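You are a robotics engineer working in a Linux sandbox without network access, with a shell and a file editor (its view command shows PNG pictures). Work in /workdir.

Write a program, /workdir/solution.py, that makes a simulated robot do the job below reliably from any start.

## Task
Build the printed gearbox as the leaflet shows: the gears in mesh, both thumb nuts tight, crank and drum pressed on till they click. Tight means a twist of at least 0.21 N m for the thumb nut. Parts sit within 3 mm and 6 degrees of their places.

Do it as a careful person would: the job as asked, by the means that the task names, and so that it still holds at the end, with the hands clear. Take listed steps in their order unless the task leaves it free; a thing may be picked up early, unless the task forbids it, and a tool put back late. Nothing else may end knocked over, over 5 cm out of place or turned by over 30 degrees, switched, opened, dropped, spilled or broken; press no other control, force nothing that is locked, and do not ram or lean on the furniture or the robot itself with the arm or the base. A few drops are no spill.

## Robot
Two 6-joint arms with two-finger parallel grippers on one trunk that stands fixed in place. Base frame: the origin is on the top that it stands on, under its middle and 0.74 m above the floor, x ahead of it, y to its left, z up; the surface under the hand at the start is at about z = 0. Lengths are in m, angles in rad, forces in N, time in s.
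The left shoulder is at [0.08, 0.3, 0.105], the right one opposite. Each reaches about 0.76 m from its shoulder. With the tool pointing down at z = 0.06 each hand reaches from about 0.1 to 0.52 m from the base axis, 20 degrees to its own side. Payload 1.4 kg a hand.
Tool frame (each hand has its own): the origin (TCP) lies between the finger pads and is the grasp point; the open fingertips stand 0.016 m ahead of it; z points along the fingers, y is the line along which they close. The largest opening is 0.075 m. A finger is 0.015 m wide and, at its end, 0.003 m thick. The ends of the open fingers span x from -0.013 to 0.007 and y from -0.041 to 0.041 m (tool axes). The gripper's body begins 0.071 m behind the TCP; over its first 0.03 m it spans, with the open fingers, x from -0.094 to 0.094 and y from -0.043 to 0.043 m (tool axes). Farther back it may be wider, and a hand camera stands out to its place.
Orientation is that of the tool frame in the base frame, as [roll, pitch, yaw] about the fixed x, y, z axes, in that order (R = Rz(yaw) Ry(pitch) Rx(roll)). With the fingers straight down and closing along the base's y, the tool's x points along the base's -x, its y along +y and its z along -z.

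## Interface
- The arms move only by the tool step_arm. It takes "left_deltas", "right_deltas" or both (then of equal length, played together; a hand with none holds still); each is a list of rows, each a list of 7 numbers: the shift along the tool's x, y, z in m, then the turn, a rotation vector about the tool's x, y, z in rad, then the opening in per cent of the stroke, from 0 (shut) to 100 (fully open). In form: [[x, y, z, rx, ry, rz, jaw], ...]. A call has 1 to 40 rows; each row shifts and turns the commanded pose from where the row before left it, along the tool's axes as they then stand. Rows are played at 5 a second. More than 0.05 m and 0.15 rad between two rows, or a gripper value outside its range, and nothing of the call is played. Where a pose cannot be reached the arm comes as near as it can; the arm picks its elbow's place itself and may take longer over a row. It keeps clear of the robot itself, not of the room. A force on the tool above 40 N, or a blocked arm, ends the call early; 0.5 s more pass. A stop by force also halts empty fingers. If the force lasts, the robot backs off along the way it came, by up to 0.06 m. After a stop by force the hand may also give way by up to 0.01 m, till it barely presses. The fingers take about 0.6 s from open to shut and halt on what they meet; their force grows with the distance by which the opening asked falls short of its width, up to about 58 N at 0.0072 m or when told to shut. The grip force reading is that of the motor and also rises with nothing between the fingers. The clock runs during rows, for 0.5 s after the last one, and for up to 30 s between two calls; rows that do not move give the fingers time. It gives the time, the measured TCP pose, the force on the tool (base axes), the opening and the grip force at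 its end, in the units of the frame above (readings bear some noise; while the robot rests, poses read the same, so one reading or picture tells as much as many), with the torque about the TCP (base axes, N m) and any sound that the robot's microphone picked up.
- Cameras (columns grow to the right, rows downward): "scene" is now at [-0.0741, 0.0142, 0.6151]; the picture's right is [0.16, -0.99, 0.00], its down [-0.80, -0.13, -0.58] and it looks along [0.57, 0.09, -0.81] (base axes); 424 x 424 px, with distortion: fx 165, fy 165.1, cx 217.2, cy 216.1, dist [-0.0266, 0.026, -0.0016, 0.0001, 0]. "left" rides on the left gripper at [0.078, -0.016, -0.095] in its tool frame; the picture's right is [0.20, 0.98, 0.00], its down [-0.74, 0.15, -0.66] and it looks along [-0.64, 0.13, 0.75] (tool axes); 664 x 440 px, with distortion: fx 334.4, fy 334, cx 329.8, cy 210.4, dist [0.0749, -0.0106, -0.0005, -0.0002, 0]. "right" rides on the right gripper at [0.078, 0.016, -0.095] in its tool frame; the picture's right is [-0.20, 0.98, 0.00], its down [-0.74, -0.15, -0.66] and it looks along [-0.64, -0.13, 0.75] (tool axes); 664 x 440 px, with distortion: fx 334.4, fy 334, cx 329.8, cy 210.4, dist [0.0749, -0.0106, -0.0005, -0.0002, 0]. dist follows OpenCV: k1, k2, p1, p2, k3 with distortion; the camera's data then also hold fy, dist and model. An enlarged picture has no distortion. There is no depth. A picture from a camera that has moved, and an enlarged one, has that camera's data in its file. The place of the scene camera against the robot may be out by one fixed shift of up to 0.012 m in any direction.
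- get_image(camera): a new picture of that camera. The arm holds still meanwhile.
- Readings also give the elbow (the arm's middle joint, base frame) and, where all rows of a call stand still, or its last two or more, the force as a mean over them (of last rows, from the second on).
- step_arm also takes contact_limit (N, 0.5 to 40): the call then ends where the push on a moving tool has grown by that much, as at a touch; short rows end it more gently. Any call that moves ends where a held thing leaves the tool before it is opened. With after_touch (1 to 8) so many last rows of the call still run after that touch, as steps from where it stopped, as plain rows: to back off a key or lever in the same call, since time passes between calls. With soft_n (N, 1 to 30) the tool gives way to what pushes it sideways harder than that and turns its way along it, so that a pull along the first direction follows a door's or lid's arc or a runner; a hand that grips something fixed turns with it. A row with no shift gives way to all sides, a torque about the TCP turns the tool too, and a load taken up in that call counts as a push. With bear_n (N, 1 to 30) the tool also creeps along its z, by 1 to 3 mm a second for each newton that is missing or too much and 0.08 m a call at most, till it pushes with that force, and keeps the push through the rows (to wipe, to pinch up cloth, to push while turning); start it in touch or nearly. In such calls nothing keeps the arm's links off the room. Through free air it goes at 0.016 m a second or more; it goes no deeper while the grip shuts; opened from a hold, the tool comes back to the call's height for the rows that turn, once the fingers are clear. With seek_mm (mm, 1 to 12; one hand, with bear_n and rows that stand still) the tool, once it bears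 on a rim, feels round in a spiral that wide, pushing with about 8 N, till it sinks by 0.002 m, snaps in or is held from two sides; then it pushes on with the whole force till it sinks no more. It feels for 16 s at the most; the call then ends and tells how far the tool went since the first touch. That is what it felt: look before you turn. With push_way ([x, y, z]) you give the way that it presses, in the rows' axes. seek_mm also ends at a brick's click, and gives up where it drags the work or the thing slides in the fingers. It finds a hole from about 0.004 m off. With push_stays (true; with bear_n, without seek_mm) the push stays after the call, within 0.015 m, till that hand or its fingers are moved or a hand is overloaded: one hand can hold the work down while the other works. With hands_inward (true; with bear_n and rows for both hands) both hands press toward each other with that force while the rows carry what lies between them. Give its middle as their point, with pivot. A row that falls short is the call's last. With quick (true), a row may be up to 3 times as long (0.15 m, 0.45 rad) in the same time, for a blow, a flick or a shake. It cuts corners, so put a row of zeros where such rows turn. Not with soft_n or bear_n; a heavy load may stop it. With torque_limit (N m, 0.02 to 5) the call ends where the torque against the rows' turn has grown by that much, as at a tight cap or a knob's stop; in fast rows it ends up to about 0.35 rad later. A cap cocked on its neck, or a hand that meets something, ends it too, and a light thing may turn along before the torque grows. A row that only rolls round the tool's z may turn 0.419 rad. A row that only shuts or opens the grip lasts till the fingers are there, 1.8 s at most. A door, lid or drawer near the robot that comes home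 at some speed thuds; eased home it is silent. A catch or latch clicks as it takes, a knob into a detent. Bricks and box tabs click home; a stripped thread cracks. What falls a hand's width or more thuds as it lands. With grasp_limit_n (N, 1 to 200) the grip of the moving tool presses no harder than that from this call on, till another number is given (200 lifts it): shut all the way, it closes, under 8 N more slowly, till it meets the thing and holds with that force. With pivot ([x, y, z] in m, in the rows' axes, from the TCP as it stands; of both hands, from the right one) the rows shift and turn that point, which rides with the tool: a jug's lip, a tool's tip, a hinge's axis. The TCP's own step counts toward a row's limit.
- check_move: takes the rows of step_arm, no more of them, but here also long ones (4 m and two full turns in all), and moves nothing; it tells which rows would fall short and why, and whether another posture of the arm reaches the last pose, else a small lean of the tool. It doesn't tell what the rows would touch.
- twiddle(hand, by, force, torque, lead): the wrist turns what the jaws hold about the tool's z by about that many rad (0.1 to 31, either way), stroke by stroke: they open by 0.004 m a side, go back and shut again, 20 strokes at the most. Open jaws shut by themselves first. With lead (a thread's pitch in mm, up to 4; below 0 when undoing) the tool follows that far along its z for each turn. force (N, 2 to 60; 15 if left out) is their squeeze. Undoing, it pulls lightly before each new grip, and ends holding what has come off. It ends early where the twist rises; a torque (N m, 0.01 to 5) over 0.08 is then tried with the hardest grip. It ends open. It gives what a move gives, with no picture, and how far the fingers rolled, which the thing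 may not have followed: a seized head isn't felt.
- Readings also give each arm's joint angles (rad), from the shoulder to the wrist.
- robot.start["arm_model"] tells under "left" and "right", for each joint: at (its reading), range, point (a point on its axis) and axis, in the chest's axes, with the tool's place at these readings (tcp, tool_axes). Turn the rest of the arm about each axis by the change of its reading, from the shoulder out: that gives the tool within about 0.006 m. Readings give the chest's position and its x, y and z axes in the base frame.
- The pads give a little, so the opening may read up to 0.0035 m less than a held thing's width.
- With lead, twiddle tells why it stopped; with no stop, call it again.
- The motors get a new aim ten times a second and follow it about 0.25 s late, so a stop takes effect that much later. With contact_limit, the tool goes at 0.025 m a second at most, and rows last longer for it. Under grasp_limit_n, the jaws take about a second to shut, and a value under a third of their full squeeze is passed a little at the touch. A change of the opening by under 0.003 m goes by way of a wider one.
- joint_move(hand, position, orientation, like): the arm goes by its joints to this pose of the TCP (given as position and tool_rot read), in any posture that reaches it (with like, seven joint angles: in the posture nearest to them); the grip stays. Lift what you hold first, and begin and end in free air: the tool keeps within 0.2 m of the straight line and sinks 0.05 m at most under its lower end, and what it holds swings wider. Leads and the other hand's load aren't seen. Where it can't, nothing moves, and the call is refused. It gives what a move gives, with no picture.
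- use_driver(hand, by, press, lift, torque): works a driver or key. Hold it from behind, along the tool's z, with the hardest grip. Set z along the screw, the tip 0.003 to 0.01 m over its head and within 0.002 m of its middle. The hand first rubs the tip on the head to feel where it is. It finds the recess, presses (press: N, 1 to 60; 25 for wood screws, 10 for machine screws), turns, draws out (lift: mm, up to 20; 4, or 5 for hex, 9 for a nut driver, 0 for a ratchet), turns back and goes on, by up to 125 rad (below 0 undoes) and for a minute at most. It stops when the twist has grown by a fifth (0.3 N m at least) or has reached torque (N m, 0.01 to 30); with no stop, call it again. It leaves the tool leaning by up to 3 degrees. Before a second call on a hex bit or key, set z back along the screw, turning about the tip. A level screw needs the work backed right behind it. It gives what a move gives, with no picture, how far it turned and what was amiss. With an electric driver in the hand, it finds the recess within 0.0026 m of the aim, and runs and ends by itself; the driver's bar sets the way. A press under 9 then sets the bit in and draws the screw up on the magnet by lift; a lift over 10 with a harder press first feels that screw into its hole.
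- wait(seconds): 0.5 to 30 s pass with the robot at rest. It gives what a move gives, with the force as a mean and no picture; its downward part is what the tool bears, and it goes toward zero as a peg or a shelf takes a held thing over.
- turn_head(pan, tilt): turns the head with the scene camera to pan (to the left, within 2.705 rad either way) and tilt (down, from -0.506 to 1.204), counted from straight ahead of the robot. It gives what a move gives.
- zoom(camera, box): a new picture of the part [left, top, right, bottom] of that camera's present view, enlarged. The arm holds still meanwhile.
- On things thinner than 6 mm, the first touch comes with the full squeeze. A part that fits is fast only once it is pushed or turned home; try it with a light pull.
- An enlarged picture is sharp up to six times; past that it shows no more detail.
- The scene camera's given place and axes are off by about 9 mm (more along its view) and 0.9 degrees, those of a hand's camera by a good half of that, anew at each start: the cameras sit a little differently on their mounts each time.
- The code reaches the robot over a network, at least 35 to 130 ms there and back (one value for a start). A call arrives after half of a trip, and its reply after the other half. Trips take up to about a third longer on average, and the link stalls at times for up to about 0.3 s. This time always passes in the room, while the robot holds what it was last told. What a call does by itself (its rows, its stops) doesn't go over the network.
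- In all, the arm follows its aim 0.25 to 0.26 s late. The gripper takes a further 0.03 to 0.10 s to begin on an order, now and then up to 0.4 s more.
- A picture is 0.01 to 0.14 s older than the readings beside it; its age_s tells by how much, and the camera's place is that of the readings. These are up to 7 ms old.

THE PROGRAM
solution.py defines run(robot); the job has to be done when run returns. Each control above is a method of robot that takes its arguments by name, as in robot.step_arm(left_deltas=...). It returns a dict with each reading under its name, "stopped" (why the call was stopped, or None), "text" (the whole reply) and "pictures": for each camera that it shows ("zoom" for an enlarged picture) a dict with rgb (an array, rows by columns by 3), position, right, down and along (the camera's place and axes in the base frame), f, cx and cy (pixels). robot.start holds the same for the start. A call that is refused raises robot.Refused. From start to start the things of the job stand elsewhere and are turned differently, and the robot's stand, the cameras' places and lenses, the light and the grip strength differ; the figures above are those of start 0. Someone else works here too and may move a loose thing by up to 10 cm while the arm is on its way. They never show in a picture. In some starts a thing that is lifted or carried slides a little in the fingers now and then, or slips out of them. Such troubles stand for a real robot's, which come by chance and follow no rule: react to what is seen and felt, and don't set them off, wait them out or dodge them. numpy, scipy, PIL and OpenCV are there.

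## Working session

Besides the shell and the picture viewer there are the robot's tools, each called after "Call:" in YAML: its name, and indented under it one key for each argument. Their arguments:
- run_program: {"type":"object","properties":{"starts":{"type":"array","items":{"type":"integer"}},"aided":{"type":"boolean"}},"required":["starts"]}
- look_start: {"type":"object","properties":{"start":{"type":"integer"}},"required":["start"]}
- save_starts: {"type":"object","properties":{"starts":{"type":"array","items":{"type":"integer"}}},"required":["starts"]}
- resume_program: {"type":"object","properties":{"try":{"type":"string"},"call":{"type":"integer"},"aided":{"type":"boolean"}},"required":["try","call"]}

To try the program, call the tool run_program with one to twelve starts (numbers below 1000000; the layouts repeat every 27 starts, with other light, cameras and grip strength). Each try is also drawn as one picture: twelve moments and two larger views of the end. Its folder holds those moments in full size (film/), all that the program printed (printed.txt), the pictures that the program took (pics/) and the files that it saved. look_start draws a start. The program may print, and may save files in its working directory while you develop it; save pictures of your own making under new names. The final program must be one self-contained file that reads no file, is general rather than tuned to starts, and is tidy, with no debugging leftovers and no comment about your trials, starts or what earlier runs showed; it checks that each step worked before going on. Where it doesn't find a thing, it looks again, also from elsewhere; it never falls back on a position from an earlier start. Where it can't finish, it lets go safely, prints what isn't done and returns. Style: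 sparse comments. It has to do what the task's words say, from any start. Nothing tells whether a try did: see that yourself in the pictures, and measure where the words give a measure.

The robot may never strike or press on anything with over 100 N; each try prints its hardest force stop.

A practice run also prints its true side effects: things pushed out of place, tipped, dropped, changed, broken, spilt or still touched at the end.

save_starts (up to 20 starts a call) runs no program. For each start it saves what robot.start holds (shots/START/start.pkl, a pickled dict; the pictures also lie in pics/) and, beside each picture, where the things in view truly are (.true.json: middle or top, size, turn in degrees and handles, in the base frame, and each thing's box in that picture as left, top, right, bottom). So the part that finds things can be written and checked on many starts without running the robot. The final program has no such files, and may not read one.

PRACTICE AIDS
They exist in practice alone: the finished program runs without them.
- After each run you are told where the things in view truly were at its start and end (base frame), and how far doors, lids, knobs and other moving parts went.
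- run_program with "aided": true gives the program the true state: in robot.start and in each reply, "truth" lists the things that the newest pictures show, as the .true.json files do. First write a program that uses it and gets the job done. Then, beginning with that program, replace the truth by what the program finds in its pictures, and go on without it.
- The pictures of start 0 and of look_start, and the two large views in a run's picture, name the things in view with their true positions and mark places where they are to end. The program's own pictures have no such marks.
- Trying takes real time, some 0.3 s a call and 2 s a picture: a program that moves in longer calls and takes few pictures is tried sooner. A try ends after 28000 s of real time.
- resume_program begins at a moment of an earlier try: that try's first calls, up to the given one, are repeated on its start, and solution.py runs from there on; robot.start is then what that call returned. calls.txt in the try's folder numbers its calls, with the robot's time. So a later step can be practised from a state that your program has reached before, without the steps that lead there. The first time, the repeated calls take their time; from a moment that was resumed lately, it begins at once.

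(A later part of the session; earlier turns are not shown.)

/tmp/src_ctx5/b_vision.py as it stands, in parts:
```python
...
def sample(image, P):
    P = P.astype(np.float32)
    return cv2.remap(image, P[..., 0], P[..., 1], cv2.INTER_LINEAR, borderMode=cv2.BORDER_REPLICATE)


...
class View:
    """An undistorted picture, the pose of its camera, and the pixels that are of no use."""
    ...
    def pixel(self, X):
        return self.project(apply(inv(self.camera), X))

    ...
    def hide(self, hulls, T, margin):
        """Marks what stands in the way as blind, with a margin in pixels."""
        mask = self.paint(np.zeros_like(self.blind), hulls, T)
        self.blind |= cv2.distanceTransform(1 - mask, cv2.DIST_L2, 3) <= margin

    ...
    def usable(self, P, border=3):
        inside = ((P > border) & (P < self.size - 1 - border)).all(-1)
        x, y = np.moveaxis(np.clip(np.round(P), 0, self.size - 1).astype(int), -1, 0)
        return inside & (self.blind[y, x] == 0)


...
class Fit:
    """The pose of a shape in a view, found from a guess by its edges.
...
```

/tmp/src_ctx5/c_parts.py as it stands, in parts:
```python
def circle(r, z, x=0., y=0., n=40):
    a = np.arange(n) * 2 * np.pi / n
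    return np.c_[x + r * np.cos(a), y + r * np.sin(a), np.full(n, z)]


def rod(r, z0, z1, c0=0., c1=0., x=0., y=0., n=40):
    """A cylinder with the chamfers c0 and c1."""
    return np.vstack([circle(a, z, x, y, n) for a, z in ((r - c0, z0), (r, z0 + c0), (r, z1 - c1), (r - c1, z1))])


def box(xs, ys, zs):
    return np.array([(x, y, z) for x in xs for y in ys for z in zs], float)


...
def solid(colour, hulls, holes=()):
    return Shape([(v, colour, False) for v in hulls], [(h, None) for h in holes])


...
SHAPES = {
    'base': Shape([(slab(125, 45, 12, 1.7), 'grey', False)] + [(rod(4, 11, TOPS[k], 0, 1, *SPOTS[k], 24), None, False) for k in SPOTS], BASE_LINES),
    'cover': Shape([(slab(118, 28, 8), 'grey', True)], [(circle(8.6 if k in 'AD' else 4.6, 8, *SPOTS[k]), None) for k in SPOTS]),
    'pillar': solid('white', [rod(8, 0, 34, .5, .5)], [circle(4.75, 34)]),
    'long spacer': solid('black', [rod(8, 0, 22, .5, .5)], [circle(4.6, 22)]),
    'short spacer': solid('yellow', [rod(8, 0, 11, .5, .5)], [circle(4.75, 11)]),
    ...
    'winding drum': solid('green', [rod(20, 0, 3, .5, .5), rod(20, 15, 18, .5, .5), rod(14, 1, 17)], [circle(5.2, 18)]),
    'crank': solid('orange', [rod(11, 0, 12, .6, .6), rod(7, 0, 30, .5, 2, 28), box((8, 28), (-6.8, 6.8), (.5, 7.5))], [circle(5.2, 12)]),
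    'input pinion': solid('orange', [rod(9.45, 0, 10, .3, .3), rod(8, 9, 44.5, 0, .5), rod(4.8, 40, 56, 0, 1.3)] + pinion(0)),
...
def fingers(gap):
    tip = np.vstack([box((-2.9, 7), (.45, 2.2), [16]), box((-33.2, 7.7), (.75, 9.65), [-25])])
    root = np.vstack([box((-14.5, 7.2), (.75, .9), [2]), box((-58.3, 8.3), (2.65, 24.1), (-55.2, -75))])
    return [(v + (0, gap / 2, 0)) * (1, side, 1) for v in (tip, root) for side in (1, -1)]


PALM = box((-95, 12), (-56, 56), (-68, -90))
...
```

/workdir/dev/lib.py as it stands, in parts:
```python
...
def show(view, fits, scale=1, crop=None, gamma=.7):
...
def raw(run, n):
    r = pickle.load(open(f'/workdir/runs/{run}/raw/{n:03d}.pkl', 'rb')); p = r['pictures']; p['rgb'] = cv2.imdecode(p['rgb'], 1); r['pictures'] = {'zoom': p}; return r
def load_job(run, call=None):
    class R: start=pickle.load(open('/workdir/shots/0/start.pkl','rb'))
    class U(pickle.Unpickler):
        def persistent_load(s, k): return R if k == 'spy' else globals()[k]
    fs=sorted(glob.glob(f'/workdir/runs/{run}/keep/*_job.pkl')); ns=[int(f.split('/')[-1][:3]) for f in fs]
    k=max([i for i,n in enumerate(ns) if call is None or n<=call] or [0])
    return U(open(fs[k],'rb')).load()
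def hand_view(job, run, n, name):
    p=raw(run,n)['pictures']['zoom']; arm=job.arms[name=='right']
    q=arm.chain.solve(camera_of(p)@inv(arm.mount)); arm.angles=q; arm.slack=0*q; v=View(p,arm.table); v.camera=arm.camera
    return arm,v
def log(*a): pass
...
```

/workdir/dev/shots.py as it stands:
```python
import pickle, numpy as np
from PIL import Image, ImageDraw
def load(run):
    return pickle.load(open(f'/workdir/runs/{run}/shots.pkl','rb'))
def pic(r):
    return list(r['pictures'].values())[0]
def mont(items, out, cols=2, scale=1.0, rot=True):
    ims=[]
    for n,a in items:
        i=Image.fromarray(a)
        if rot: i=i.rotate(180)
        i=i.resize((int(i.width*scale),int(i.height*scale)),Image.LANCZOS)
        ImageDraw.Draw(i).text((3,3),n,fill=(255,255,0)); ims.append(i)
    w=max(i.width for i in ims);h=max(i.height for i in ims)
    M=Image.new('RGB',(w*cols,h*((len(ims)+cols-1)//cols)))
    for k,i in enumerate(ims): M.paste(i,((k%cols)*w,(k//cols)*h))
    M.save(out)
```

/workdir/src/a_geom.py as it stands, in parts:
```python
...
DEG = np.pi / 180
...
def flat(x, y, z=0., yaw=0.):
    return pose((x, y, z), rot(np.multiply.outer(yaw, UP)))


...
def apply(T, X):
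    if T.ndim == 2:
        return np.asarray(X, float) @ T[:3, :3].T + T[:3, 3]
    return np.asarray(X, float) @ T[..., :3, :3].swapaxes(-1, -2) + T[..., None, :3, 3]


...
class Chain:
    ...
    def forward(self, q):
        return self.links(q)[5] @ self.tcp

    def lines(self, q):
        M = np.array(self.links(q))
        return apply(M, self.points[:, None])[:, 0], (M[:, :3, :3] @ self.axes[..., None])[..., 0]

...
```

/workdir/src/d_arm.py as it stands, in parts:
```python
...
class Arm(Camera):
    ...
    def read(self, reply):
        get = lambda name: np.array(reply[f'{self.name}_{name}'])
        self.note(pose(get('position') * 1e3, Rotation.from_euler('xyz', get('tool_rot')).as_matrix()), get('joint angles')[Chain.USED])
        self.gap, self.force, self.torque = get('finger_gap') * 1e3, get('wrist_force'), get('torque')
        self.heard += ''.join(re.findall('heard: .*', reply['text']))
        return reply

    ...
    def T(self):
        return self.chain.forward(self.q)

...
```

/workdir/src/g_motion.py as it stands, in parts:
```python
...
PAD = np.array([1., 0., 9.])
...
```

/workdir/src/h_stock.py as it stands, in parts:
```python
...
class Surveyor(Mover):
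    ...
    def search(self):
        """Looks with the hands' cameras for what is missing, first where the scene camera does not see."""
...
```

Call:
run_program:
  starts: [0,8]
  aided: true

```text
start 0: the program ran to its end; ended at 139 s after 99 calls; force stops 0; side effects: gb long is still touched; picture: runs/031_start0/film.png
truly, at the start (base frame, m): gearbox base middle [0.308, 0.067, 0.033], turned -85.0 degrees; pillar middle [0.174, -0.022, 0.017], turned 95.0 degrees; pillar middle [0.492, -0.255, 0.017], turned 125.0 degrees; pillar middle [0.276, -0.111, 0.017], turned -2.0 degrees; pillar middle [0.343, -0.207, 0.017], turned 146.0 degrees; short spacer middle [0.208, -0.254, 0.006], turned 43.0 degrees; long spacer middle [0.387, -0.148, 0.011], turned 50.0 degrees; double gear middle [0.205, 0.237, 0.011], turned -8.0 degrees; double gear middle [0.098, 0.067, 0.011], turned 64.0 degrees; output gear middle [0.227, 0.329, 0.017], turned -158.0 degrees; gearbox cover middle [0.43, 0.08, 0.004], turned 81.0 degrees; thumb nut middle [0.568, -0.228, 0.007], turned 61.0 degrees; thumb nut middle [0.523, -0.107, 0.007], turned -130.0 degrees; crank middle [0.281, 0.263, 0.015], turned 4.0 degrees; winding drum middle [0.414, 0.249, 0.009], turned 68.0 degrees; burnt hot end middle [0.435, -0.365, 0.007], turned -90.0 degrees
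truly, at the end (base frame, m): gearbox base middle [0.308, 0.067, 0.033], turned -85.0 degrees; pillar middle [0.174, -0.022, 0.017], turned 95.0 degrees; pillar middle [0.276, -0.111, 0.017], turned -2.0 degrees; short spacer middle [0.208, -0.254, 0.006], turned 43.0 degrees; short spacer middle [0.287, -0.231, 0.006], turned 118.0 degrees; long spacer middle [0.329, 0.163, 0.073], turned -36.0 degrees; double gear middle [0.205, 0.237, 0.011], turned -8.0 degrees; double gear middle [0.098, 0.067, 0.011], turned 64.0 degrees; input pinion middle [0.148, 0.334, 0.028], turned 12.0 degrees; output gear middle [0.227, 0.329, 0.017], turned -158.0 degrees; gearbox cover middle [0.43, 0.08, 0.004], turned 81.0 degrees; crank middle [0.281, 0.263, 0.015], turned 4.0 degrees; winding drum middle [0.414, 0.249, 0.009], turned 68.0 degrees; gearbox leaflet middle [0.61, 0.191, 0.133], turned -95.0 degrees

start 8: the program ran to its end; ended at 157 s after 123 calls; force stops 0; side effects: gb long is still touched; picture: runs/031_start8/film.png
truly, at the start (base frame, m): gearbox base middle [0.321, 0.183, 0.033], turned -87.0 degrees; pillar middle [0.344, 0.015, 0.017], turned -152.0 degrees; pillar middle [0.415, -0.073, 0.017], turned -178.0 degrees; pillar middle [0.173, -0.024, 0.017], turned -162.0 degrees; pillar middle [0.426, -0.193, 0.017], turned -158.0 degrees; short spacer middle [0.32, -0.117, 0.006], turned 117.0 degrees; long spacer middle [0.188, -0.106, 0.011], turned 152.0 degrees; double gear middle [0.183, 0.301, 0.011], turned -61.0 degrees; input pinion middle [0.429, 0.489, 0.028], turned -95.0 degrees; output gear middle [0.203, 0.118, 0.017], turned -55.0 degrees; gearbox cover middle [0.453, 0.162, 0.004], turned -81.0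 degrees; thumb nut middle [0.383, -0.119, 0.007], turned 54.0 degrees; thumb nut middle [0.356, -0.042, 0.007], turned 1.0 degrees; crank middle [0.384, 0.408, 0.015], turned 28.0 degrees; burnt hot end middle [0.435, -0.265, 0.007], turned -90.0 degrees; cooling fan middle [0.445, -0.35, 0.005], turned -90.0 degrees
truly, at the end (base frame, m): gearbox base middle [0.321, 0.183, 0.033], turned -87.0 degrees; pillar middle [0.344, 0.015, 0.017], turned -152.0 degrees; pillar middle [0.415, -0.073, 0.017], turned -178.0 degrees; pillar middle [0.173, -0.024, 0.017], turned -162.0 degrees; pillar middle [0.426, -0.193, 0.017], turned -158.0 degrees; short spacer middle [0.32, -0.117, 0.006], turned 117.0 degrees; long spacer middle [0.323, 0.245, 0.057], turned -83.0 degrees; double gear middle [0.183, 0.301, 0.011], turned -61.0 degrees; double gear middle [0.163, 0.417, 0.011], turned 133.0 degrees; input pinion middle [0.429, 0.489, 0.028], turned -95.0 degrees; output gear middle [0.203, 0.118, 0.017], turned -55.0 degrees; gearbox cover middle [0.453, 0.162, 0.004], turned -81.0 degrees; thumb nut middle [0.383, -0.119, 0.007], turned 54.0 degrees; thumb nut middle [0.356, -0.042, 0.007], turned 1.0 degrees; crank middle [0.384, 0.408, 0.015], turned 28.0 degrees; winding drum middle [0.267, 0.41, 0.009], turned -176.0 degrees
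```

```bash
cd /workdir && grep -h -e press -e TROUBLE -e Error runs/031_start*/log.txt | cut -c1-150 | head -30; cat > dev/m_k.py <<'EOF'
from lib import *
X=[];Y=[];D=[]
for st in (0,8):
    data=pickle.load(open(glob.glob(f'/workdir/runs/031_start{st}/keep/*_data.pkl')[0],'rb')); job=load_job(f'031_start{st}')
    for d in data:
        ch=job.arms[d['name']=='right'].chain
        p,a=ch.lines(d['angles']); tcp=ch.forward(d['angles'])[:3,3]
        tau=(np.cross(a,(tcp-p)/1e3)@d['F'])+a@d['M']
        X.append(d['angles']-d['cmd']);Y.append(tau);D.append(d)
X=np.array(X);Y=np.array(Y)
for j in range(6):
    A=np.c_[X[:,j],np.ones(len(X))]; c=np.linalg.lstsq(A,Y[:,j],rcond=None)[0]; print(j,'K',c,'res',(A@c-Y[:,j]).std(),'range deg',np.ptp(X[:,j])/DEG)
for d,x,y in list(zip(D,X,Y))[:18]: print(d['tag'],x/DEG,y,d['lag']/DEG)
EOF
cd dev; python3 m_k.py
```

```text
[51 84s] press 0 [-0.9 -0.5  1.4] F [3.1 4.8 4.5] M [1. 5. 3.] seen [1.7 0.3 1. ] share 0.74 truth [303.  81.  65.] yaw 58.0 tilt 1
[53 85s] press 2 [-0.3 -0.8  0.1] F [-0.6 -0.6  4.7] M [ 1. -5. -2.] seen [1.6 0.4 1. ] share 0.76 truth [303.  82.  65.] yaw 58.0 tilt 1
[55 87s] press 4 [-0.4 -0.7  0.6] F [3.1 4.1 6.6] M [-1. -4. -1.] seen [1.6 0.4 0.9] share 0.75 truth [303.  81.  65.] yaw 58.0 tilt 1
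[57 89s] press 6 [-1.3 -0.3 -0.6] F [-0.5 -1.4  9.8] M [12. -9. -1.] seen [1.5 0.5 0.9] share 0.76 truth [303.  82.  65.] yaw 58.0 tilt 1
[62 95s] press 0 [-0.7 -0.9  1.2] F [2.8 4.8 3.4] M [0. 6. 3.] seen [2.2 0.4 0.9] share 0.77 truth [311.  87.  65.] yaw 58.0 tilt 1
[64 96s] press 2 [-0.9 -1.1  0.6] F [4.  4.7 6.2] M [-3. -1. -2.] seen [2.1 0.5 0.9] share 0.77 truth [311.  87.  65.] yaw 58.0 tilt 1
[66 98s] press 4 [-0.5 -1.1 -0. ] F [-0.4 -0.3  3.1] M [-3. -1. -7.] seen [2.1 0.4 0.9] share 0.77 truth [311.  87.  65.] yaw 58.0 tilt 1
[68 100s] press 6 [-1.3 -0.9 -1.2] F [-2.1 -2.8  9.4] M [0. 3. 3.] seen [2.  0.5 0.9] share 0.76 truth [311.  87.  65.] yaw 58.0 tilt 1
[77 112s] press 0 [-0.8 -3.   0.2] F [2.1 3.7 1.5] M [-2.  5. -1.] seen [ 2.9 -2.3 -0.7] share 0.70 truth [312.  44.  65.] yaw 177.0 tilt 1
[79 114s] press 2 [-1.9 -0.5 -0.3] F [2.9 2.3 4.8] M [5. 7. 1.] seen [ 1.  -1.4 -0.7] share 0.68 truth [313.  46.  65.] yaw 177.0 tilt 1
[81 116s] press 4 [-0.3 -1.2 -0.7] F [1.8 2.3 8. ] M [-2.  5.  1.] seen [ 1.  -1.4 -0.8] share 0.68 truth [313.  46.  65.] yaw 177.0 tilt 1
[83 118s] press 6 [-0.2 -1.5 -1.6] F [-2.  -3.1  8.5] M [7. 3. 2.] seen [ 1.  -1.4 -0.8] share 0.69 truth [313.  46.  65.] yaw 177.0 tilt 1
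[88 123s] press 0 [-0.8 -0.7  1.4] F [1.7 4.6 0.9] M [-4. -3.  1.] seen [ 0.4 -1.9  0.3] share 0.68 truth [303.  51.  66.] yaw 177.0 tilt 1
[90 125s] press 2 [-1.  -1.1 -0.9] F [1.5 3.1 7.6] M [-2.  3.  1.] seen [ 0.8 -2.2 -0.9] share 0.68 truth [303.  50.  65.] yaw 177.0 tilt 1
[92 127s] press 4 [-0.8 -1.2 -1.1] F [ 0.8  2.2 10.1] M [-2.  0. -2.] seen [ 0.8 -2.1 -1. ] share 0.68 truth [303.  50.  65.] yaw 177.0 tilt 1
[94 128s] press 6 [-0.7 -1.1 -1.4] F [-3.1 -4.   5.5] M [ 6. -1. -1.] seen [ 0.8 -2.1 -0.9] share 0.66 truth [303.  50.  65.] yaw 177.0 tilt 1
[53 84s] press 0 [-0.8  0.4  1. ] F [3.5 0.  4.3] M [ 2. -3. -3.] seen [-0.5 -0.3  1.1] share 0.83 truth [315. 205.  65.] yaw -167.0 tilt 1
[55 86s] press 2 [-0.9 -0.1  0.4] F [-1.1 -0.5  9.4] M [-6. -3. -7.] seen [-0.4 -0.3  1.1] share 0.82 truth [315. 205.  65.] yaw -167.0 tilt 1
[57 88s] press 4 [-1.2 -0.  -0.1] F [ 1.1 -0.2 15. ] M [-2. -9. -5.] seen [-0.4 -0.3  1.1] share 0.83 truth [315. 205.  65.] yaw -167.0 tilt 1
[59 90s] press 6 [-1.2  0.2 -0.4] F [-1.9  1.2 19.3] M [ -5. -20.   4.] seen [-0.4 -0.3  1. ] share 0.83 truth [315. 205.  65.] yaw -167.0 tilt 0
[64 95s] press 0 [-1.4  0.9  0.5] F [ 1.7 -0.8  6.9] M [7. 5. 0.] seen [-1.5 -0.7  1. ] share 0.80 truth [324. 201.  65.] yaw -167.0 tilt 1
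[66 97s] press 2 [-1.5  0.9  0.3] F [-0.2 -0.2  7.7] M [ 5.  6. -1.] seen [-1.5 -0.7  1. ] share 0.79 truth [324. 201.  65.] yaw -167.0 tilt 1
[68 98s] press 4 [-1.8  0.3 -0.4] F [ 1.5  1.3 17.2] M [-2.  4. -2.] seen [-1.4 -0.7  1. ] share 0.80 truth [324. 201.  65.] yaw -167.0 tilt 1
[70 100s] press 6 [-1.5  1.6 -0.9] F [-0.6  0.5 21.3] M [ 5.  4. -3.] seen [-1.4 -0.7  1. ] share 0.80 truth [324. 201.  65.] yaw -167.0 tilt 0
[79 111s] press 0 [0.  0.6 1.3] F [ 2.4 -1.9  4.8] M [2. 6. 1.] seen [ 0.3 -0.3  1.7] share 0.79 truth [324. 168.  65.] yaw 97.0 tilt 1
[81 113s] press 2 [-0.2  0.3  1. ] F [-1.3  0.7  7.5] M [ 0.  4. -5.] seen [ 0.4 -0.3  1.7] share 0.79 truth [324. 168.  65.] yaw 97.0 tilt 1
[83 114s] press 4 [-0.2  0.3  0.3] F [ 0.7 -0.5 13.3] M [-9.  7. -5.] seen [ 0.4 -0.3  1.6] share 0.79 truth [324. 168.  65.] yaw 97.0 tilt 1
[85 116s] press 6 [-0.5 -0.  -0.2] F [ 0.  -0.7 21. ] M [-15.   8.  -3.] seen [ 0.4 -0.2  1.6] share 0.80 truth [324. 168.  65.] yaw 97.0 tilt 1
[90 122s] press 0 [-0.2  0.6  0.7] F [-2.  -0.5  7.7] M [7. 6. 3.] seen [ 0.4 -0.7  1.6] share 0.81 truth [319. 160.  65.] yaw 96.0 tilt 1
[92 123s] press 2 [-0.4  0.6  0.6] F [ 0.4 -1.3 11.5] M [ 7. -1. -2.] seen [ 0.4 -0.6  1.6] share 0.81 truth [319. 160.  65.] yaw 96.0 tilt 1
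0 K [50.05 -0.06] res 0.27816315088108057 range deg 0.5917508983017077
1 K [217.58  -1.21] res 1.3799194560228156 range deg 1.4488961651189771
2 K [140.46  -0.96] res 1.6091594150277482 range deg 1.8022981045670632
3 K [-11.46   0.12] res 0.7282398951761259 range deg 2.3398130110509574
4 K [8.36 0.01] res 0.11408568556132259 range deg 1.5311245132906983
5 K [5.32 0.  ] res 0.09380205862779613 range deg 1.6162293663024863
free [-0.11  0.33  0.1   0.39 -0.51 -0.59] [ 0.24 -0.79 -1.77 -1.74 -0.13  0.08] [ 0.22 -0.25  0.2  -0.4   0.64  0.55]
press0 [ 0.03 -0.1   0.29  0.42 -0.24 -0.06] [ 0.03 -2.03 -2.16 -1.31 -0.08  0.06] [ 0.22 -0.12  0.2  -0.4   0.64 -0.01]
press2 [ 0.07 -0.19 -0.47  0.94  0.65  0.3 ] [ 0.06 -2.04 -0.97  0.23 -0.02  0.01] [-0.22  0.25  0.2  -0.4  -0.64 -0.45]
press4 [-0.05 -0.13 -0.24  0.84  0.33  0.28] [-0.17 -2.96 -2.59 -1.18  0.04  0.07] [-0.22 -0.25  0.2  -0.4  -0.64 -0.55]
press6 [-0.   -0.57 -0.53  1.05 -0.37 -0.62] [-0.16 -4.33 -2.17  0.33  0.02 -0.03] [ 0.22  0.25  0.2  -0.4   0.64  0.55]
up [ 0.07 -0.62  0.73 -0.68  0.25 -0.39] [ 0.29  0.79  1.7   1.64 -0.07 -0.07] [-0.22  0.25 -0.2   0.4  -0.14  0.17]
free [-0.18 -0.43  0.75 -0.55 -0.55 -0.34] [-0.4  -0.34 -0.48 -0.42  0.1  -0.  ] [ 0.22  0.25 -0.2   0.4   0.6   0.17]
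press0 [-0.09  0.13  0.1   0.61 -0.34 -0.69] [ 0.17 -1.57 -1.75 -1.27 -0.13  0.07] [ 0.22 -0.25  0.2  -0.4   0.64  0.54]
press2 [ 0.1   0.1  -0.22  0.9   0.78 -0.24] [-0.36 -2.83 -2.52 -1.39  0.11  0.08] [-0.22 -0.25  0.2  -0.4  -0.64  0.13]
press4 [-0.05 -0.32  0.19  0.6   0.45  0.2 ] [ 0.01 -1.33 -0.61  0.18 -0.01  0.06] [-0.22 -0.25  0.2  -0.4  -0.64 -0.48]
press6 [-0.07 -0.39 -0.8   1.35 -0.03 -0.83] [ 0.13 -4.03 -1.51  1.   -0.12 -0.08] [ 0.11  0.25  0.2  -0.4  -0.17  0.53]
up [ 0.    0.45 -1.06  0.23 -0.36 -0.58] [ 0.13  0.98  1.49  1.43 -0.04 -0.1 ] [-0.19  0.25 -0.2   0.4   0.31  0.55]
free [ 0.13  0.58 -0.63  0.66 -0.28 -0.35] [ 0.    0.12  0.17  0.1  -0.04 -0.02] [-0.22 -0.25  0.2  -0.4   0.29  0.55]
press0 [ 0.05  0.16  0.25  0.4  -0.43  0.42] [ 0.24 -0.65 -1.31 -0.98 -0.04 -0.17] [-0.22 -0.25  0.2  -0.4   0.64 -0.55]
press2 [ 0.05 -0.39  0.4   0.33  0.67 -0.1 ] [-0.39 -2.03 -2.02 -0.85  0.23 -0.15] [ 0.22  0.25 -0.2  -0.4  -0.64 -0.06]
press4 [ 0.13 -0.34 -0.05  0.73  0.67  0.26] [-0.01 -3.28 -2.63 -0.64  0.21 -0.12] [-0.22  0.25 -0.2  -0.4  -0.64 -0.45]
press6 [ 0.06 -0.62 -0.32  0.73  0.48 -0.12] [-0.1  -3.42 -1.3   0.88  0.16  0.14] [-0.22  0.25  0.2  -0.4  -0.64 -0.07]
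up [-0.03 -0.08  0.   -0.24  0.52 -0.15] [-0.22  0.27  0.73  0.63  0.05  0.13] [ 0.22  0.25 -0.2   0.4  -0.64 -0.  ]
```

```bash
cd /workdir && for f in runs/030_start*/log.txt; do awk '/STEP/{k=$4" "$5; t=$(NF-7)} k=="thumb nut" && /  lower|twisted|  seated|  true/{print FILENAME, $0}' $f | sed 's/runs.030_//; s/.log.txt//; s/truth \[[^]]*\]//g; s/yaw [-0-9.]* tilt [0-9]*//g' | cut -c1-120 | awk '{printf "%s%s", (/true/? "\n"$1" ":" | "), substr($0, index($0,$4))}'; done | tr -s ' ' | cut -c1-330; echo; grep -h "  seated" runs/030_start*/log.txt | python3 -c "
import sys,re,numpy as np,collections
R=collections.defaultdict(list)
for l in sys.stdin:
    k=l.split('seated ')[1].split(' share')[0]; v=[float(x) for x in re.search(r'off \[(.*?)\]',l)[1].split()]
    R[k].append((float(l.split('share ')[1].split()[0]),v[5],int(l.split(' n ')[1].split()[0])))
for k,v in R.items():
    v=np.array(v); print(k,len(v),'shares',np.sort(v[:,0])[:7],'n',np.sort(v[:,2])[:3],'z',np.sort(v[:,1])[[0,1,len(v)//2,-2,-1]])
"
```

```text
start0 true err [0.7 4.4 4.2] err [0.8 3.9 2.5] | lower -2.50 [-0.4 -1.2 3.6] F [1.3 1.7 8.3] | twisted [0.9 1.1 0.3] F [2.5 4.7 2.8] | seated thumb nut share 0.92 n 75 off [-0. 0.3 -1.1 0.6 -0.8 0.4] err [-0.1 4. 3.6] | seated thumb nut share 0.84 n 71 off [0. 0.2 0.1 0.1 0. 0. ] err [ 1.1 3.5 -0.8] 
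start0 true err [3.8 3.8 0.5] err [1.1 3.9 1.7] | lower -2.50 [-1.5 -1. 2.2] F [-1.8 -2.8 16.7] | twisted [ 1.6 0.4 -1.5] F [-2.1 -0.1 2.1] | seated thumb nut share 0.90 n 84 off [0.1 0.3 2.6 0.1 0.3 0.5] err [2.9 3.5 1.1] | seated thumb nut share 0.99 n 80 off [ 0. 0. 5.3 -0.7 0.6 -0.9] err [3.1 3.7 0.6] 
start10 true err [-12.5 -5. -0.6] err [-14.3 -4.9 0. ] | lower -2.50 [-0.4 -0.1 -0.5] F [ 2. 0.4 11.1] | twisted [ 0.5 -1.5 -0.4] F [ 1.8 -0.2 5.6] | seated thumb nut share 0.98 n 91 off [-0.1 -0.2 -6.1 0.3 -0.6 0.4] err [-13.8 -4.9 0.5] | seated thumb nut share 0.96 n 72 off [-0.2 0.2 -3.6 0.1 0.3 0.6] err [-13.7 -5.7 -1.5] 
start10 true err [-15.4 -6.4 -0.9] err [-13.6 -5.2 -0.4] | lower -2.50 [-0.2 -0.1 -0.4] F [-0.1 0.6 8.7] | twisted [-1.6 -1. 0.1] F [3.7 3.1 6.3] | seated thumb nut share 0.88 n 78 off [ 0.2 -0.2 11. -0. -1.3 0.2] err [-16.8 -5.8 -0.5] | seated thumb nut share 0.95 n 75 off [-0. -0.3 -9.3 -0.6 0.5 0.6] err [-16.4 -6.6 -0. ] 
start11 true err [ 0.9 7.5 -1.6] err [ 2.6 8.8 -0. ] | lower -2.50 [-0.4 -0.1 1.5] F [ 3.5 -3.1 16.1] | twisted [-4.4 1.5 2.2] F [ 3.8 -1.6 8. ]
start11 true err [ 1. 7.6 -1.9] err [2.7 8.4 0.8] | lower -2.50 [0.2 1.1 1.1] F [ 4.2 -2.4 12.1] | twisted [-3. 1.7 2. ] F [ 2.4 -0.8 4.8] | seated thumb nut share 0.05 n 9 off [-0. -0. 10. -0.1 0. 1.4] err [72.1 0.3 62.1] 
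start4 true err [10.5 -7.9 -1. ] err [ 7. -8.9 -1.1] | lower -2.50 [ 0.7 -0.4 0.1] F [ 2.4 -2.6 13.1] | twisted [-1.3 -0.1 -0. ] F [-1.3 -0.2 4.4] | seated thumb nut share 0.97 n 78 off [ 0.2 0. 9.5 0.4 -0.2 0.8] err [ 9.8 -7.6 -0.2] | seated thumb nut share 0.79 n 62 off [ 0.1 0.5 13. 0.6 0.2 1.1] err [10.2 -6. -2.8] 
start4 true err [ 4.6 -9.2 -0.3] err [ 6.5 -9.7 -0.5] | lower -2.50 [-2.8 -1.1 3.1] F [ 0.4 -0.7 15.6] | twisted [-0.8 -0.8 3.7] F [0.7 1.9 9.9]
start4 true err [ 4. -9.2 -1.2] err [ 6.6 -9.5 0.4] | lower -2.50 [-0.6 -0.2 2.5] F [ 1. 1.9 14.1] | twisted [ 0.6 1.4 -0.5] F [-2.6 -3.7 -5.1] | seated thumb nut share 0.96 n 83 off [-0. 0.3 0.3 1. -0. 0.3] err [ 4. -10.6 -0. ] | seated thumb nut share 0.96 n 73 off [-0.1 -0.1 -6.9 -0.8 0.3 -0.5] err [ 4.1 -10.7 1.3] 
start6 true err [-5.5 2.3 0.8] err [-6.1 2.6 -0. ] | lower -2.50 [-0.2 0.1 0.8] F [4.6 1.7 6.5] | twisted [-0. 0.7 0.7] F [2.4 0.2 6.3] | seated thumb nut share 0.96 n 81 off [ 0. 0.1 11.5 0.6 0.2 1.1] err [-5.7 1.6 -0.2] | seated thumb nut share 0.94 n 82 off [ 0.1 -0.1 8.2 0.7 0.1 -0.1] err [-5.9 1.4 0.7] 
start6 true err [-7.3 1.7 -2. ] err [-8.2 3.3 -1.6] | lower -2.50 [-0.9 0. 3. ] F [-1.1 2.7 18. ] | twisted [ 0.1 -1. 0. ] F [2. 0.8 7.3] | seated thumb nut share 0.95 n 90 off [ 0.3 0.2 11.1 1. -0.5 0.8] err [-8.6 4.8 -2.1] | seated thumb nut share 0.89 n 77 off [ 0.1 -0.3 4.5 0.2 -0.8 -0.1] err [-7.2 3.1 -2.7] 
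start8 true err [ 1.8 2.1 -0.1] err [ 0.9 2.9 -0.3] | lower -2.50 [ 0.3 -0.1 -0.5] F [ 2.4 -1.6 13.9] | twisted [-0.4 0.3 -0.7] F [-1.1 -1.3 7.6] | seated thumb nut share 0.97 n 84 off [ 0. 0.2 8.7 0.4 -0.3 0.3] err [ 0.9 2.3 -0. ] 

long spacer 10 shares [0.79 0.82 0.84 0.84 0.85 0.86 0.86] n [29. 29. 29.] z [-1.4 -1.  -0.6 -0.4 -0.2]
short spacer 18 shares [0.17 0.66 0.73 0.74 0.75 0.76 0.76] n [ 7. 21. 22.] z [-1.3 -0.9  0.1  0.8  1.2]
input pinion 9 shares [0.79 0.82 0.84 0.86 0.86 0.89 0.9 ] n [34. 56. 64.] z [-1.2 -1.1 -0.5 -0.2  1.8]
double gear 17 shares [0.71 0.72 0.75 0.75 0.78 0.78 0.8 ] n [138. 139. 141.] z [-1.6 -1.4 -0.5  0.   0.4]
output gear 8 shares [0.74 0.82 0.82 0.88 0.93 0.97 0.98] n [107. 114. 125.] z [-1.2 -0.8 -0.3  0.2  0.4]
pillar 29 shares [0.47 0.48 0.48 0.55 0.56 0.56 0.56] n [18. 20. 20.] z [-1.1 -1.   0.   1.1  1.2]
cover 6 shares [0.51 0.65 0.66 0.7  0.75 0.77] n [80. 96. 96.] z [0.  0.1 1.8 2.4 2.6]
thumb nut 18 shares [0.05 0.79 0.84 0.88 0.89 0.9  0.92] n [ 9. 62. 71.] z [-0.9 -0.5  0.4  1.1  1.4]
crank 4 shares [0.85 0.85 0.87 0.94] n [69. 71. 73.] z [0.2 0.3 0.5 0.5 1.2]
winding drum 4 shares [0.75 0.9  0.94 0.94] n [84. 91. 96.] z [-0.5 -0.1 -0.1 -0.1  0.4]
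```

```bash
cd /workdir && grep -n "held pillar" runs/030_start9/log.txt | cut -c1-150 | head -4; grep -h "held crank" runs/030_start*/log.txt | cut -c1-110; python3 - <<'EOF'
import sys,glob,cv2
sys.path.insert(0,'/workdir/dev')
from shots import mont
fs=[sorted(glob.glob('/workdir/runs/030_start9/snap/*held.jpg'))[-1],'/workdir/runs/030_start1/snap/279_held.jpg','/workdir/runs/030_start6/snap/607_held.jpg','/workdir/runs/030_start0/snap/230_held.jpg']
import os
fs=[f for f in fs if os.path.exists(f)]
fs.append(sorted(glob.glob('/workdir/runs/030_start4/snap/*held.jpg'))[-2])
print(fs)
mont([(f.split('/')[-3][4:]+f.split('/')[-1][:-4],cv2.imread(f)[...,::-1].copy()) for f in fs[:4]],'/workdir/pics/a.png',2,.9)
EOF
```

```text
191:[255 441s]   held pillar share 0.46 n 49 support 0.29 moved [-0.3 -0.4 -1.   0.1 -0.1  0.4] lean 0.21 truth [283. 221.  95.] err [ 1.3 -0.7  0.4] 
209:[278 472s]   held pillar share 0.68 n 57 support 0.31 moved [-0.1 -0.   0.2  1.6 -0.3 -0.7] lean 0.36 truth [319. 218.  83.] err [ 0.6 -1.4 -0.7] 
226:[304 506s]   held pillar share 0.07 n 10 support 0.03 moved [-0.9 -0.6 -0.3 -0.5  0.5 -1.3] lean 0.59 truth [258.  11.  83.] err [ 0.1  0.4 -1.4] 
229:[307 508s]   held pillar share 0.09 n 17 support 0.07 moved [-0.2 -0.6  0.6 -0.7 -0.4 -1.1] lean 0.41 truth [258.  12.  81.] err [ 0.4 -1.2 -0.4] 
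[555 1091s]   held crank share 0.58 n 109 support 0.39 moved [ 0.8 -0.7  0.6 -1.2  0.3  1.7] lean 1.10 truth [
[559 1092s]   held crank share 0.62 n 117 support 0.26 moved [ 1.  -0.3 -7.1  2.3 -0.8 -1.2] lean 1.20 truth [
[583 1088s]   held crank share 0.50 n 79 support 0.31 moved [-0.4 -1.4  1.5  0.6 -0.2 -0.3] lean 1.14 truth [3
[607 1223s]   held crank share 0.52 n 68 support 0.27 moved [ 0.4  0.3 -1.4  0.7 -0.1  0.3] lean 0.35 truth [3
[618 1252s]   held crank share 0.45 n 66 support 0.20 moved [ 0.1 -0.7  1.   0.2 -0.9  0.5] lean 1.67 truth [3
[628 1280s]   held crank share 0.50 n 69 support 0.23 moved [ 0.4 -0.8  0.2 -0.4 -0.4  0.1] lean 1.95 truth [3
[640 1315s]   held crank share 0.48 n 72 support 0.28 moved [-0.6 -0.  -1.2 -1.8 -0.1  0.4] lean 0.84 truth [2
[658 1344s]   held crank share 0.77 n 86 support 0.47 moved [ 0.1 -0.8  4.   1.3  0.2  0.1] lean 0.92 truth [3
['/workdir/runs/030_start9/snap/325_held.jpg', '/workdir/runs/030_start1/snap/279_held.jpg', '/workdir/runs/030_start6/snap/607_held.jpg', '/workdir/runs/030_start4/snap/583_held.jpg']
```

View /workdir/pics/a.png

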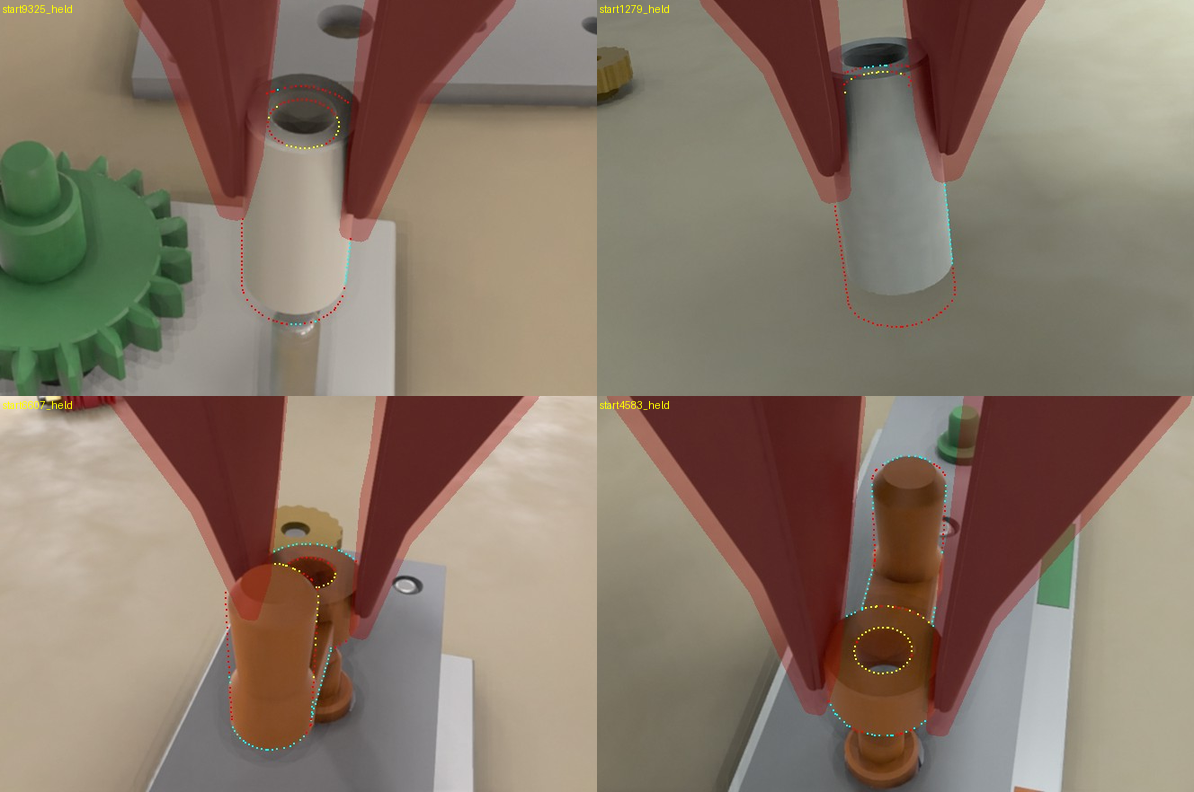

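```bash
cd /workdir && cp -r src /tmp/src_ctx6
cat > dev/t10.py <<'EOF'
# crank handle radius from held pictures
from lib import *
import re
cases=[]
for st in (0,4,6,10):
    run=f'030_start{st}'; L=open(f'/workdir/runs/{run}/log.txt').read().split('\n')
    for i,l in enumerate(L):
        if 'STEP' in l: name='left' if ' left ' in l else 'right'
        if 'held crank' in l:
            n=int(l[1:].split()[0]); job=load_job(run,n); arm,v=hand_view(job,run,n,name); arm.gap=20.; v.hide(fingers(20)+[PALM],arm.T,6)
            best=None
            for yaw in (0,150,165,180,195,210):
                for sp in (0,):
                    d=arm.T[:3,1]; a=np.arctan2(d[1],d[0])-np.pi/2-yaw*DEG
                    p=apply(arm.T,PAD); T=flat(p[0],p[1],p[2]-9.5,a)
                    f=Fit(v,SHAPES['crank'],T,(2,2,8,2,2,2),22)
                    if best is None or f.count>best.count: best=f
            cases.append((v,best.T)); print(st,n,round(best.share,2),int(best.count))
def model(r,top,c,w,h,R): return solid('orange', [rod(11, 0, 12, .6, .6), rod(R, 0, h, .5, .5, 28), rod(r, 4, top, 0, c, 28), box((8, 28), (-w, w), (.5, h-.5))], [circle(5.2, 12)])
p=dict(r=6.4,top=30,c=2,w=6.8,h=8,R=7)
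def score(p):
    S=model(**p); return np.mean([Fit(v,S,T,(3,3,8,3,3,3),10).all for v,T in cases])
for rnd in range(2):
  for k,ds in dict(r=.2,top=.4,c=.4,w=.2,h=.4,R=.2).items():
    sc=[(score({**p,k:p[k]+d*ds}),p[k]+d*ds) for d in (-2,-1,0,1,2)]; p[k]=max(sc)[1]; print(k,np.round(sc,2).tolist())
print(p)
S=model(**p)
mont([(str(i),show(v,[Fit(v,S,T,(3,3,8,3,3,3),10)])) for i,(v,T) in enumerate(cases[:4])],'/workdir/pics/a.png',2,.9)
EOF
cd dev && python3 t10.py
```

```text
0 555 0.56 101
4 583 0.44 69
6 607 0.57 69
6 618 0.5 63
6 628 0.54 69
6 640 0.5 69
6 658 0.8 77
10 559 0.61 120
r [[0.56, 6.0], [0.57, 6.2], [0.57, 6.4], [0.58, 6.6], [0.58, 6.8]]
top [[0.58, 29.2], [0.57, 29.6], [0.58, 30.0], [0.55, 30.4], [0.55, 30.8]]
c [[0.56, 1.2], [0.55, 1.6], [0.58, 2.0], [0.56, 2.4], [0.58, 2.8]]
w [[0.6, 6.4], [0.58, 6.6], [0.58, 6.8], [0.59, 7.0], [0.59, 7.2]]
h [[0.58, 7.2], [0.58, 7.6], [0.6, 8.0], [0.59, 8.4], [0.61, 8.8]]
R [[0.52, 6.6], [0.51, 6.8], [0.61, 7.0], [0.63, 7.2], [0.64, 7.4]]
r [[0.63, 6.4], [0.64, 6.6], [0.64, 6.8], [0.62, 7.0], [0.6, 7.2]]
top [[0.61, 29.2], [0.62, 29.6], [0.64, 30.0], [0.64, 30.4], [0.63, 30.8]]
c [[0.63, 1.2], [0.63, 1.6], [0.64, 2.0], [0.64, 2.4], [0.6, 2.8]]
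w [[0.62, 6.0], [0.64, 6.2], [0.64, 6.4], [0.64, 6.6], [0.65, 6.8]]
h [[0.66, 8.0], [0.65, 8.4], [0.65, 8.8], [0.65, 9.2], [0.62, 9.6]]
R [[0.58, 7.0], [0.63, 7.2], [0.66, 7.4], [0.64, 7.6], [0.61, 7.8]]
{'r': 6.800000000000001, 'top': 30.0, 'c': 2.0, 'w': 6.8, 'h': 8.0, 'R': 7.4}
```

View /workdir/pics/a.png

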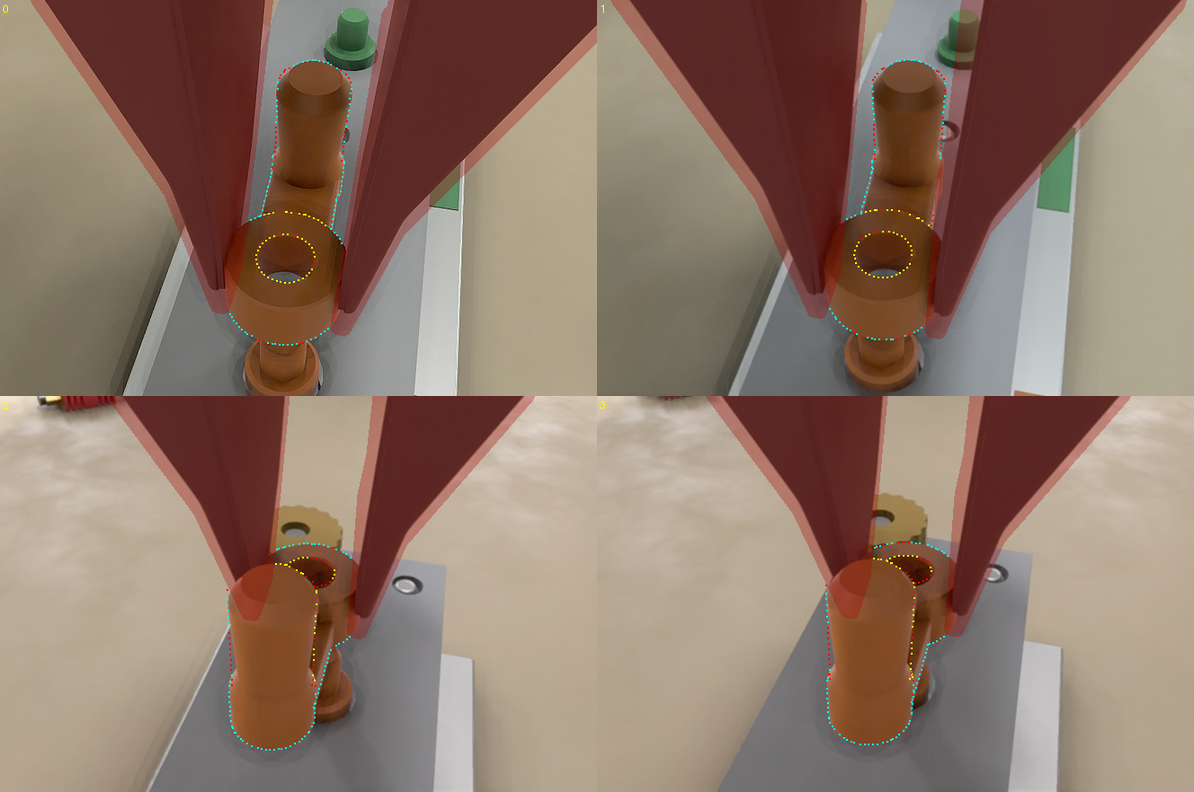

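```bash
cd /workdir/dev && python3 - <<'EOF'
s=open('t10.py').read()
s=s[:s.index('def model')]+'''
def model(r0,r1,z1,r2,top,w,h,R,X,H,bore): return solid('orange', [rod(11, 0, H, .6, .6), rod(R, 0, h, .5, .5, X), np.vstack([circle(r,z,X) for r,z in ((r0,7),(r1,z1),(r2,top))]), box((8, X), (-w, w), (.3, h-.3))], [circle(bore, H)])
p=dict(r0=6,r1=7,z1=27.5,r2=5,top=30,w=6.8,h=8,R=7,X=28,H=12,bore=5.2)
def score(p):
    S=model(**p); fs=[Fit(v,S,T,(3,3,8,3,3,3),10,spacing=4) for v,T in cases]
    return np.mean([(f.weight*np.exp(-(f.miss/1.2)**2)).mean() for f in fs])
for rnd in range(3):
  for k,ds in dict(r0=.2,r1=.2,z1=.4,r2=.3,top=.3,w=.2,h=.3,R=.2,X=.3,H=.3,bore=.1).items():
    sc=[(score({**p,k:p[k]+d*ds}),p[k]+d*ds) for d in (-1,0,1)]; p[k]=round(max(sc)[1],2)
  print(p,max(sc)[0])
S=model(**p); print([round(Fit(v,S,T,(3,3,8,3,3,3),10).share,2) for v,T in cases])
'''
open('t10.py','w').write(s)
EOF
python3 t10.py | tail -4
```

```text
{'r0': 5.8, 'r1': 6.8, 'z1': 27.5, 'r2': 5.0, 'top': 30.0, 'w': 7.0, 'h': 8.0, 'R': 7.2, 'X': 27.7, 'H': 11.7, 'bore': 5.2} 0.629302234202064
{'r0': 5.8, 'r1': 6.8, 'z1': 27.5, 'r2': 5.0, 'top': 30.0, 'w': 6.8, 'h': 8.0, 'R': 7.4, 'X': 27.4, 'H': 11.4, 'bore': 5.1} 0.6745585024065647
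{'r0': 5.8, 'r1': 7.0, 'z1': 27.1, 'r2': 5.0, 'top': 30.0, 'w': 6.8, 'h': 7.7, 'R': 7.4, 'X': 27.7, 'H': 11.7, 'bore': 5.1} 0.7006117623359729
[np.float32(0.86), np.float32(0.78), np.float32(0.82), np.float32(0.79), np.float32(0.81), np.float32(0.84), np.float32(0.83), np.float32(0.91)]
```

```bash
cd /workdir && python3 - <<'EOF'
import re
p='src/c_parts.py'; s=open(p).read()
s=s.replace("""[rod(11, 0, 12, .6, .6), rod(7, 0, 30, .5, 2, 28), box((8, 28), (-6.8, 6.8), (.5, 7.5))], [circle(5.2, 12)]),""",
"""[rod(11, 0, 11.7, .6, .6), rod(7.4, 0, 7.7, .5, .5, 27.7), box((8, 27.7), (-6.8, 6.8), (.3, 7.4)),
                              np.vstack([circle(r, z, 27.7) for r, z in ((5.8, 7), (7, 27.1), (5, 30))])], [circle(5.1, 11.7)]),""")
open(p,'w').write(s)
EOF
cat > dev/t11.py <<'EOF'
from lib import *
import re
def tint(picture):
    view = View(picture)
    P = view.pixel(box(np.arange(120, 480, 6), np.arange(-380, 400, 6), [0]))
    chroma = sample(view.chroma + view.table, P[None, view.usable(P)])[0]
    mode = np.median(chroma, 0)
    for width in (.1, .06, .04):
        mode = chroma[np.linalg.norm(chroma - mode, axis=1) < width].mean(0)
    return mode
ims=[]
for st in (0,1,2,3,4,5,6,8,9,10,11,13):
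    run=f'030_start{st}'; start=pickle.load(open(f'/workdir/shots/{st}/start.pkl','rb'))
    pri={k:tint(p) for k,p in start['pictures'].items()}
    L=open(f'/workdir/runs/{run}/log.txt').read().split('\n'); D={'left':[],'right':[]}
    for l in L:
        if 'STEP' in l: name='left' if ' left ' in l else 'right'
        if '  sight' in l:
            n=int(l[1:].split()[0]); p=raw(run,n)['pictures']['zoom']; v=View(p,pri[name]); D[name].append(v.table-pri[name])
            if np.abs(D[name][-1]).max()>.1 and len(ims)<60: ims.append((f'{st} {n} {D[name][-1]}',p['rgb']))
    print(st,{k:v.round(2).tolist() for k,v in pri.items()}.__repr__()[:0],*[f'{k} {pri[k]} d {np.min(v,0)}..{np.max(v,0)}' for k,v in D.items() if v], pri['scene'])
print(len(ims))
mont(ims[::max(1,len(ims)//6)][:6],'/workdir/pics/a.png',3,.55)
EOF
cd dev; python3 t11.py
```

```text
0  left [ 0.1  -0.26] d [-0.01 -0.  ]..[0.01 0.02] right [ 0.07 -0.22] d [-0.   -0.01]..[0. 0.] [ 0.06 -0.22]
1  left [ 0.07 -0.18] d [-0.01 -0.01]..[0. 0.] right [ 0.01 -0.18] d [-0. -0.]..[0. 0.] [ 0.12 -0.21]
2  right [ 0.13 -0.31] d [0. 0.]..[0.   0.01] [ 0.08 -0.27]
3  left [ 0.14 -0.23] d [-0. -0.]..[0. 0.] [ 0.11 -0.22]
4  left [ 0.07 -0.22] d [-0.   -0.01]..[0.01 0.02] right [ 0.08 -0.22] d [ 0.   -0.01]..[0.01 0.01] [ 0.08 -0.21]
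5  left [ 0.11 -0.32] d [ 0. -0.]..[0.01 0.01] right [ 0.1  -0.29] d [ 0.01 -0.  ]..[ 0.01 -0.  ] [ 0.09 -0.29]
6  left [ 0.14 -0.22] d [-0.01 -0.01]..[0.01 0.02] right [ 0.1  -0.19] d [ 0.01 -0.01]..[0.01 0.  ] [ 0.09 -0.19]
8  left [ 0.09 -0.24] d [-0.01 -0.  ]..[0.01 0.02] right [ 0.11 -0.26] d [ 0.01 -0.01]..[ 0.02 -0.01] [ 0.12 -0.26]
9  left [ 0.15 -0.27] d [0. 0.]..[0.01 0.02] right [ 0.15 -0.28] d [0.01 0.  ]..[0.01 0.  ] [ 0.14 -0.26]
10  left [ 0.16 -0.29] d [-0.01 -0.01]..[0.01 0.04] right [ 0.14 -0.27] d [ 0.   -0.01]..[0.01 0.01] [ 0.1  -0.23]
11  left [ 0.13 -0.25] d [-0.01  0.  ]..[0.   0.02] right [ 0.11 -0.26] d [ 0.   -0.01]..[0.01 0.  ] [ 0.12 -0.24]
13  left [ 0.13 -0.25] d [-0.    0.01]..[0.   0.02] [ 0.15 -0.28]
0Traceback (most recent call last):
  File "/workdir/dev/t11.py", line 23, in <module>
    mont(ims[::max(1,len(ims)//6)][:6],'/workdir/pics/a.png',3,.55)
    ~~~~^^^^^^^^^^^^^^^^^^^^^^^^^^^^^^^^^^^^^^^^^^^^^^^^^^^^^^^^^^^
  File "/workdir/dev/shots.py", line 14, in mont
    w=max(i.width for i in ims);h=max(i.height for i in ims)
ValueError: max() iterable argument is empty
```

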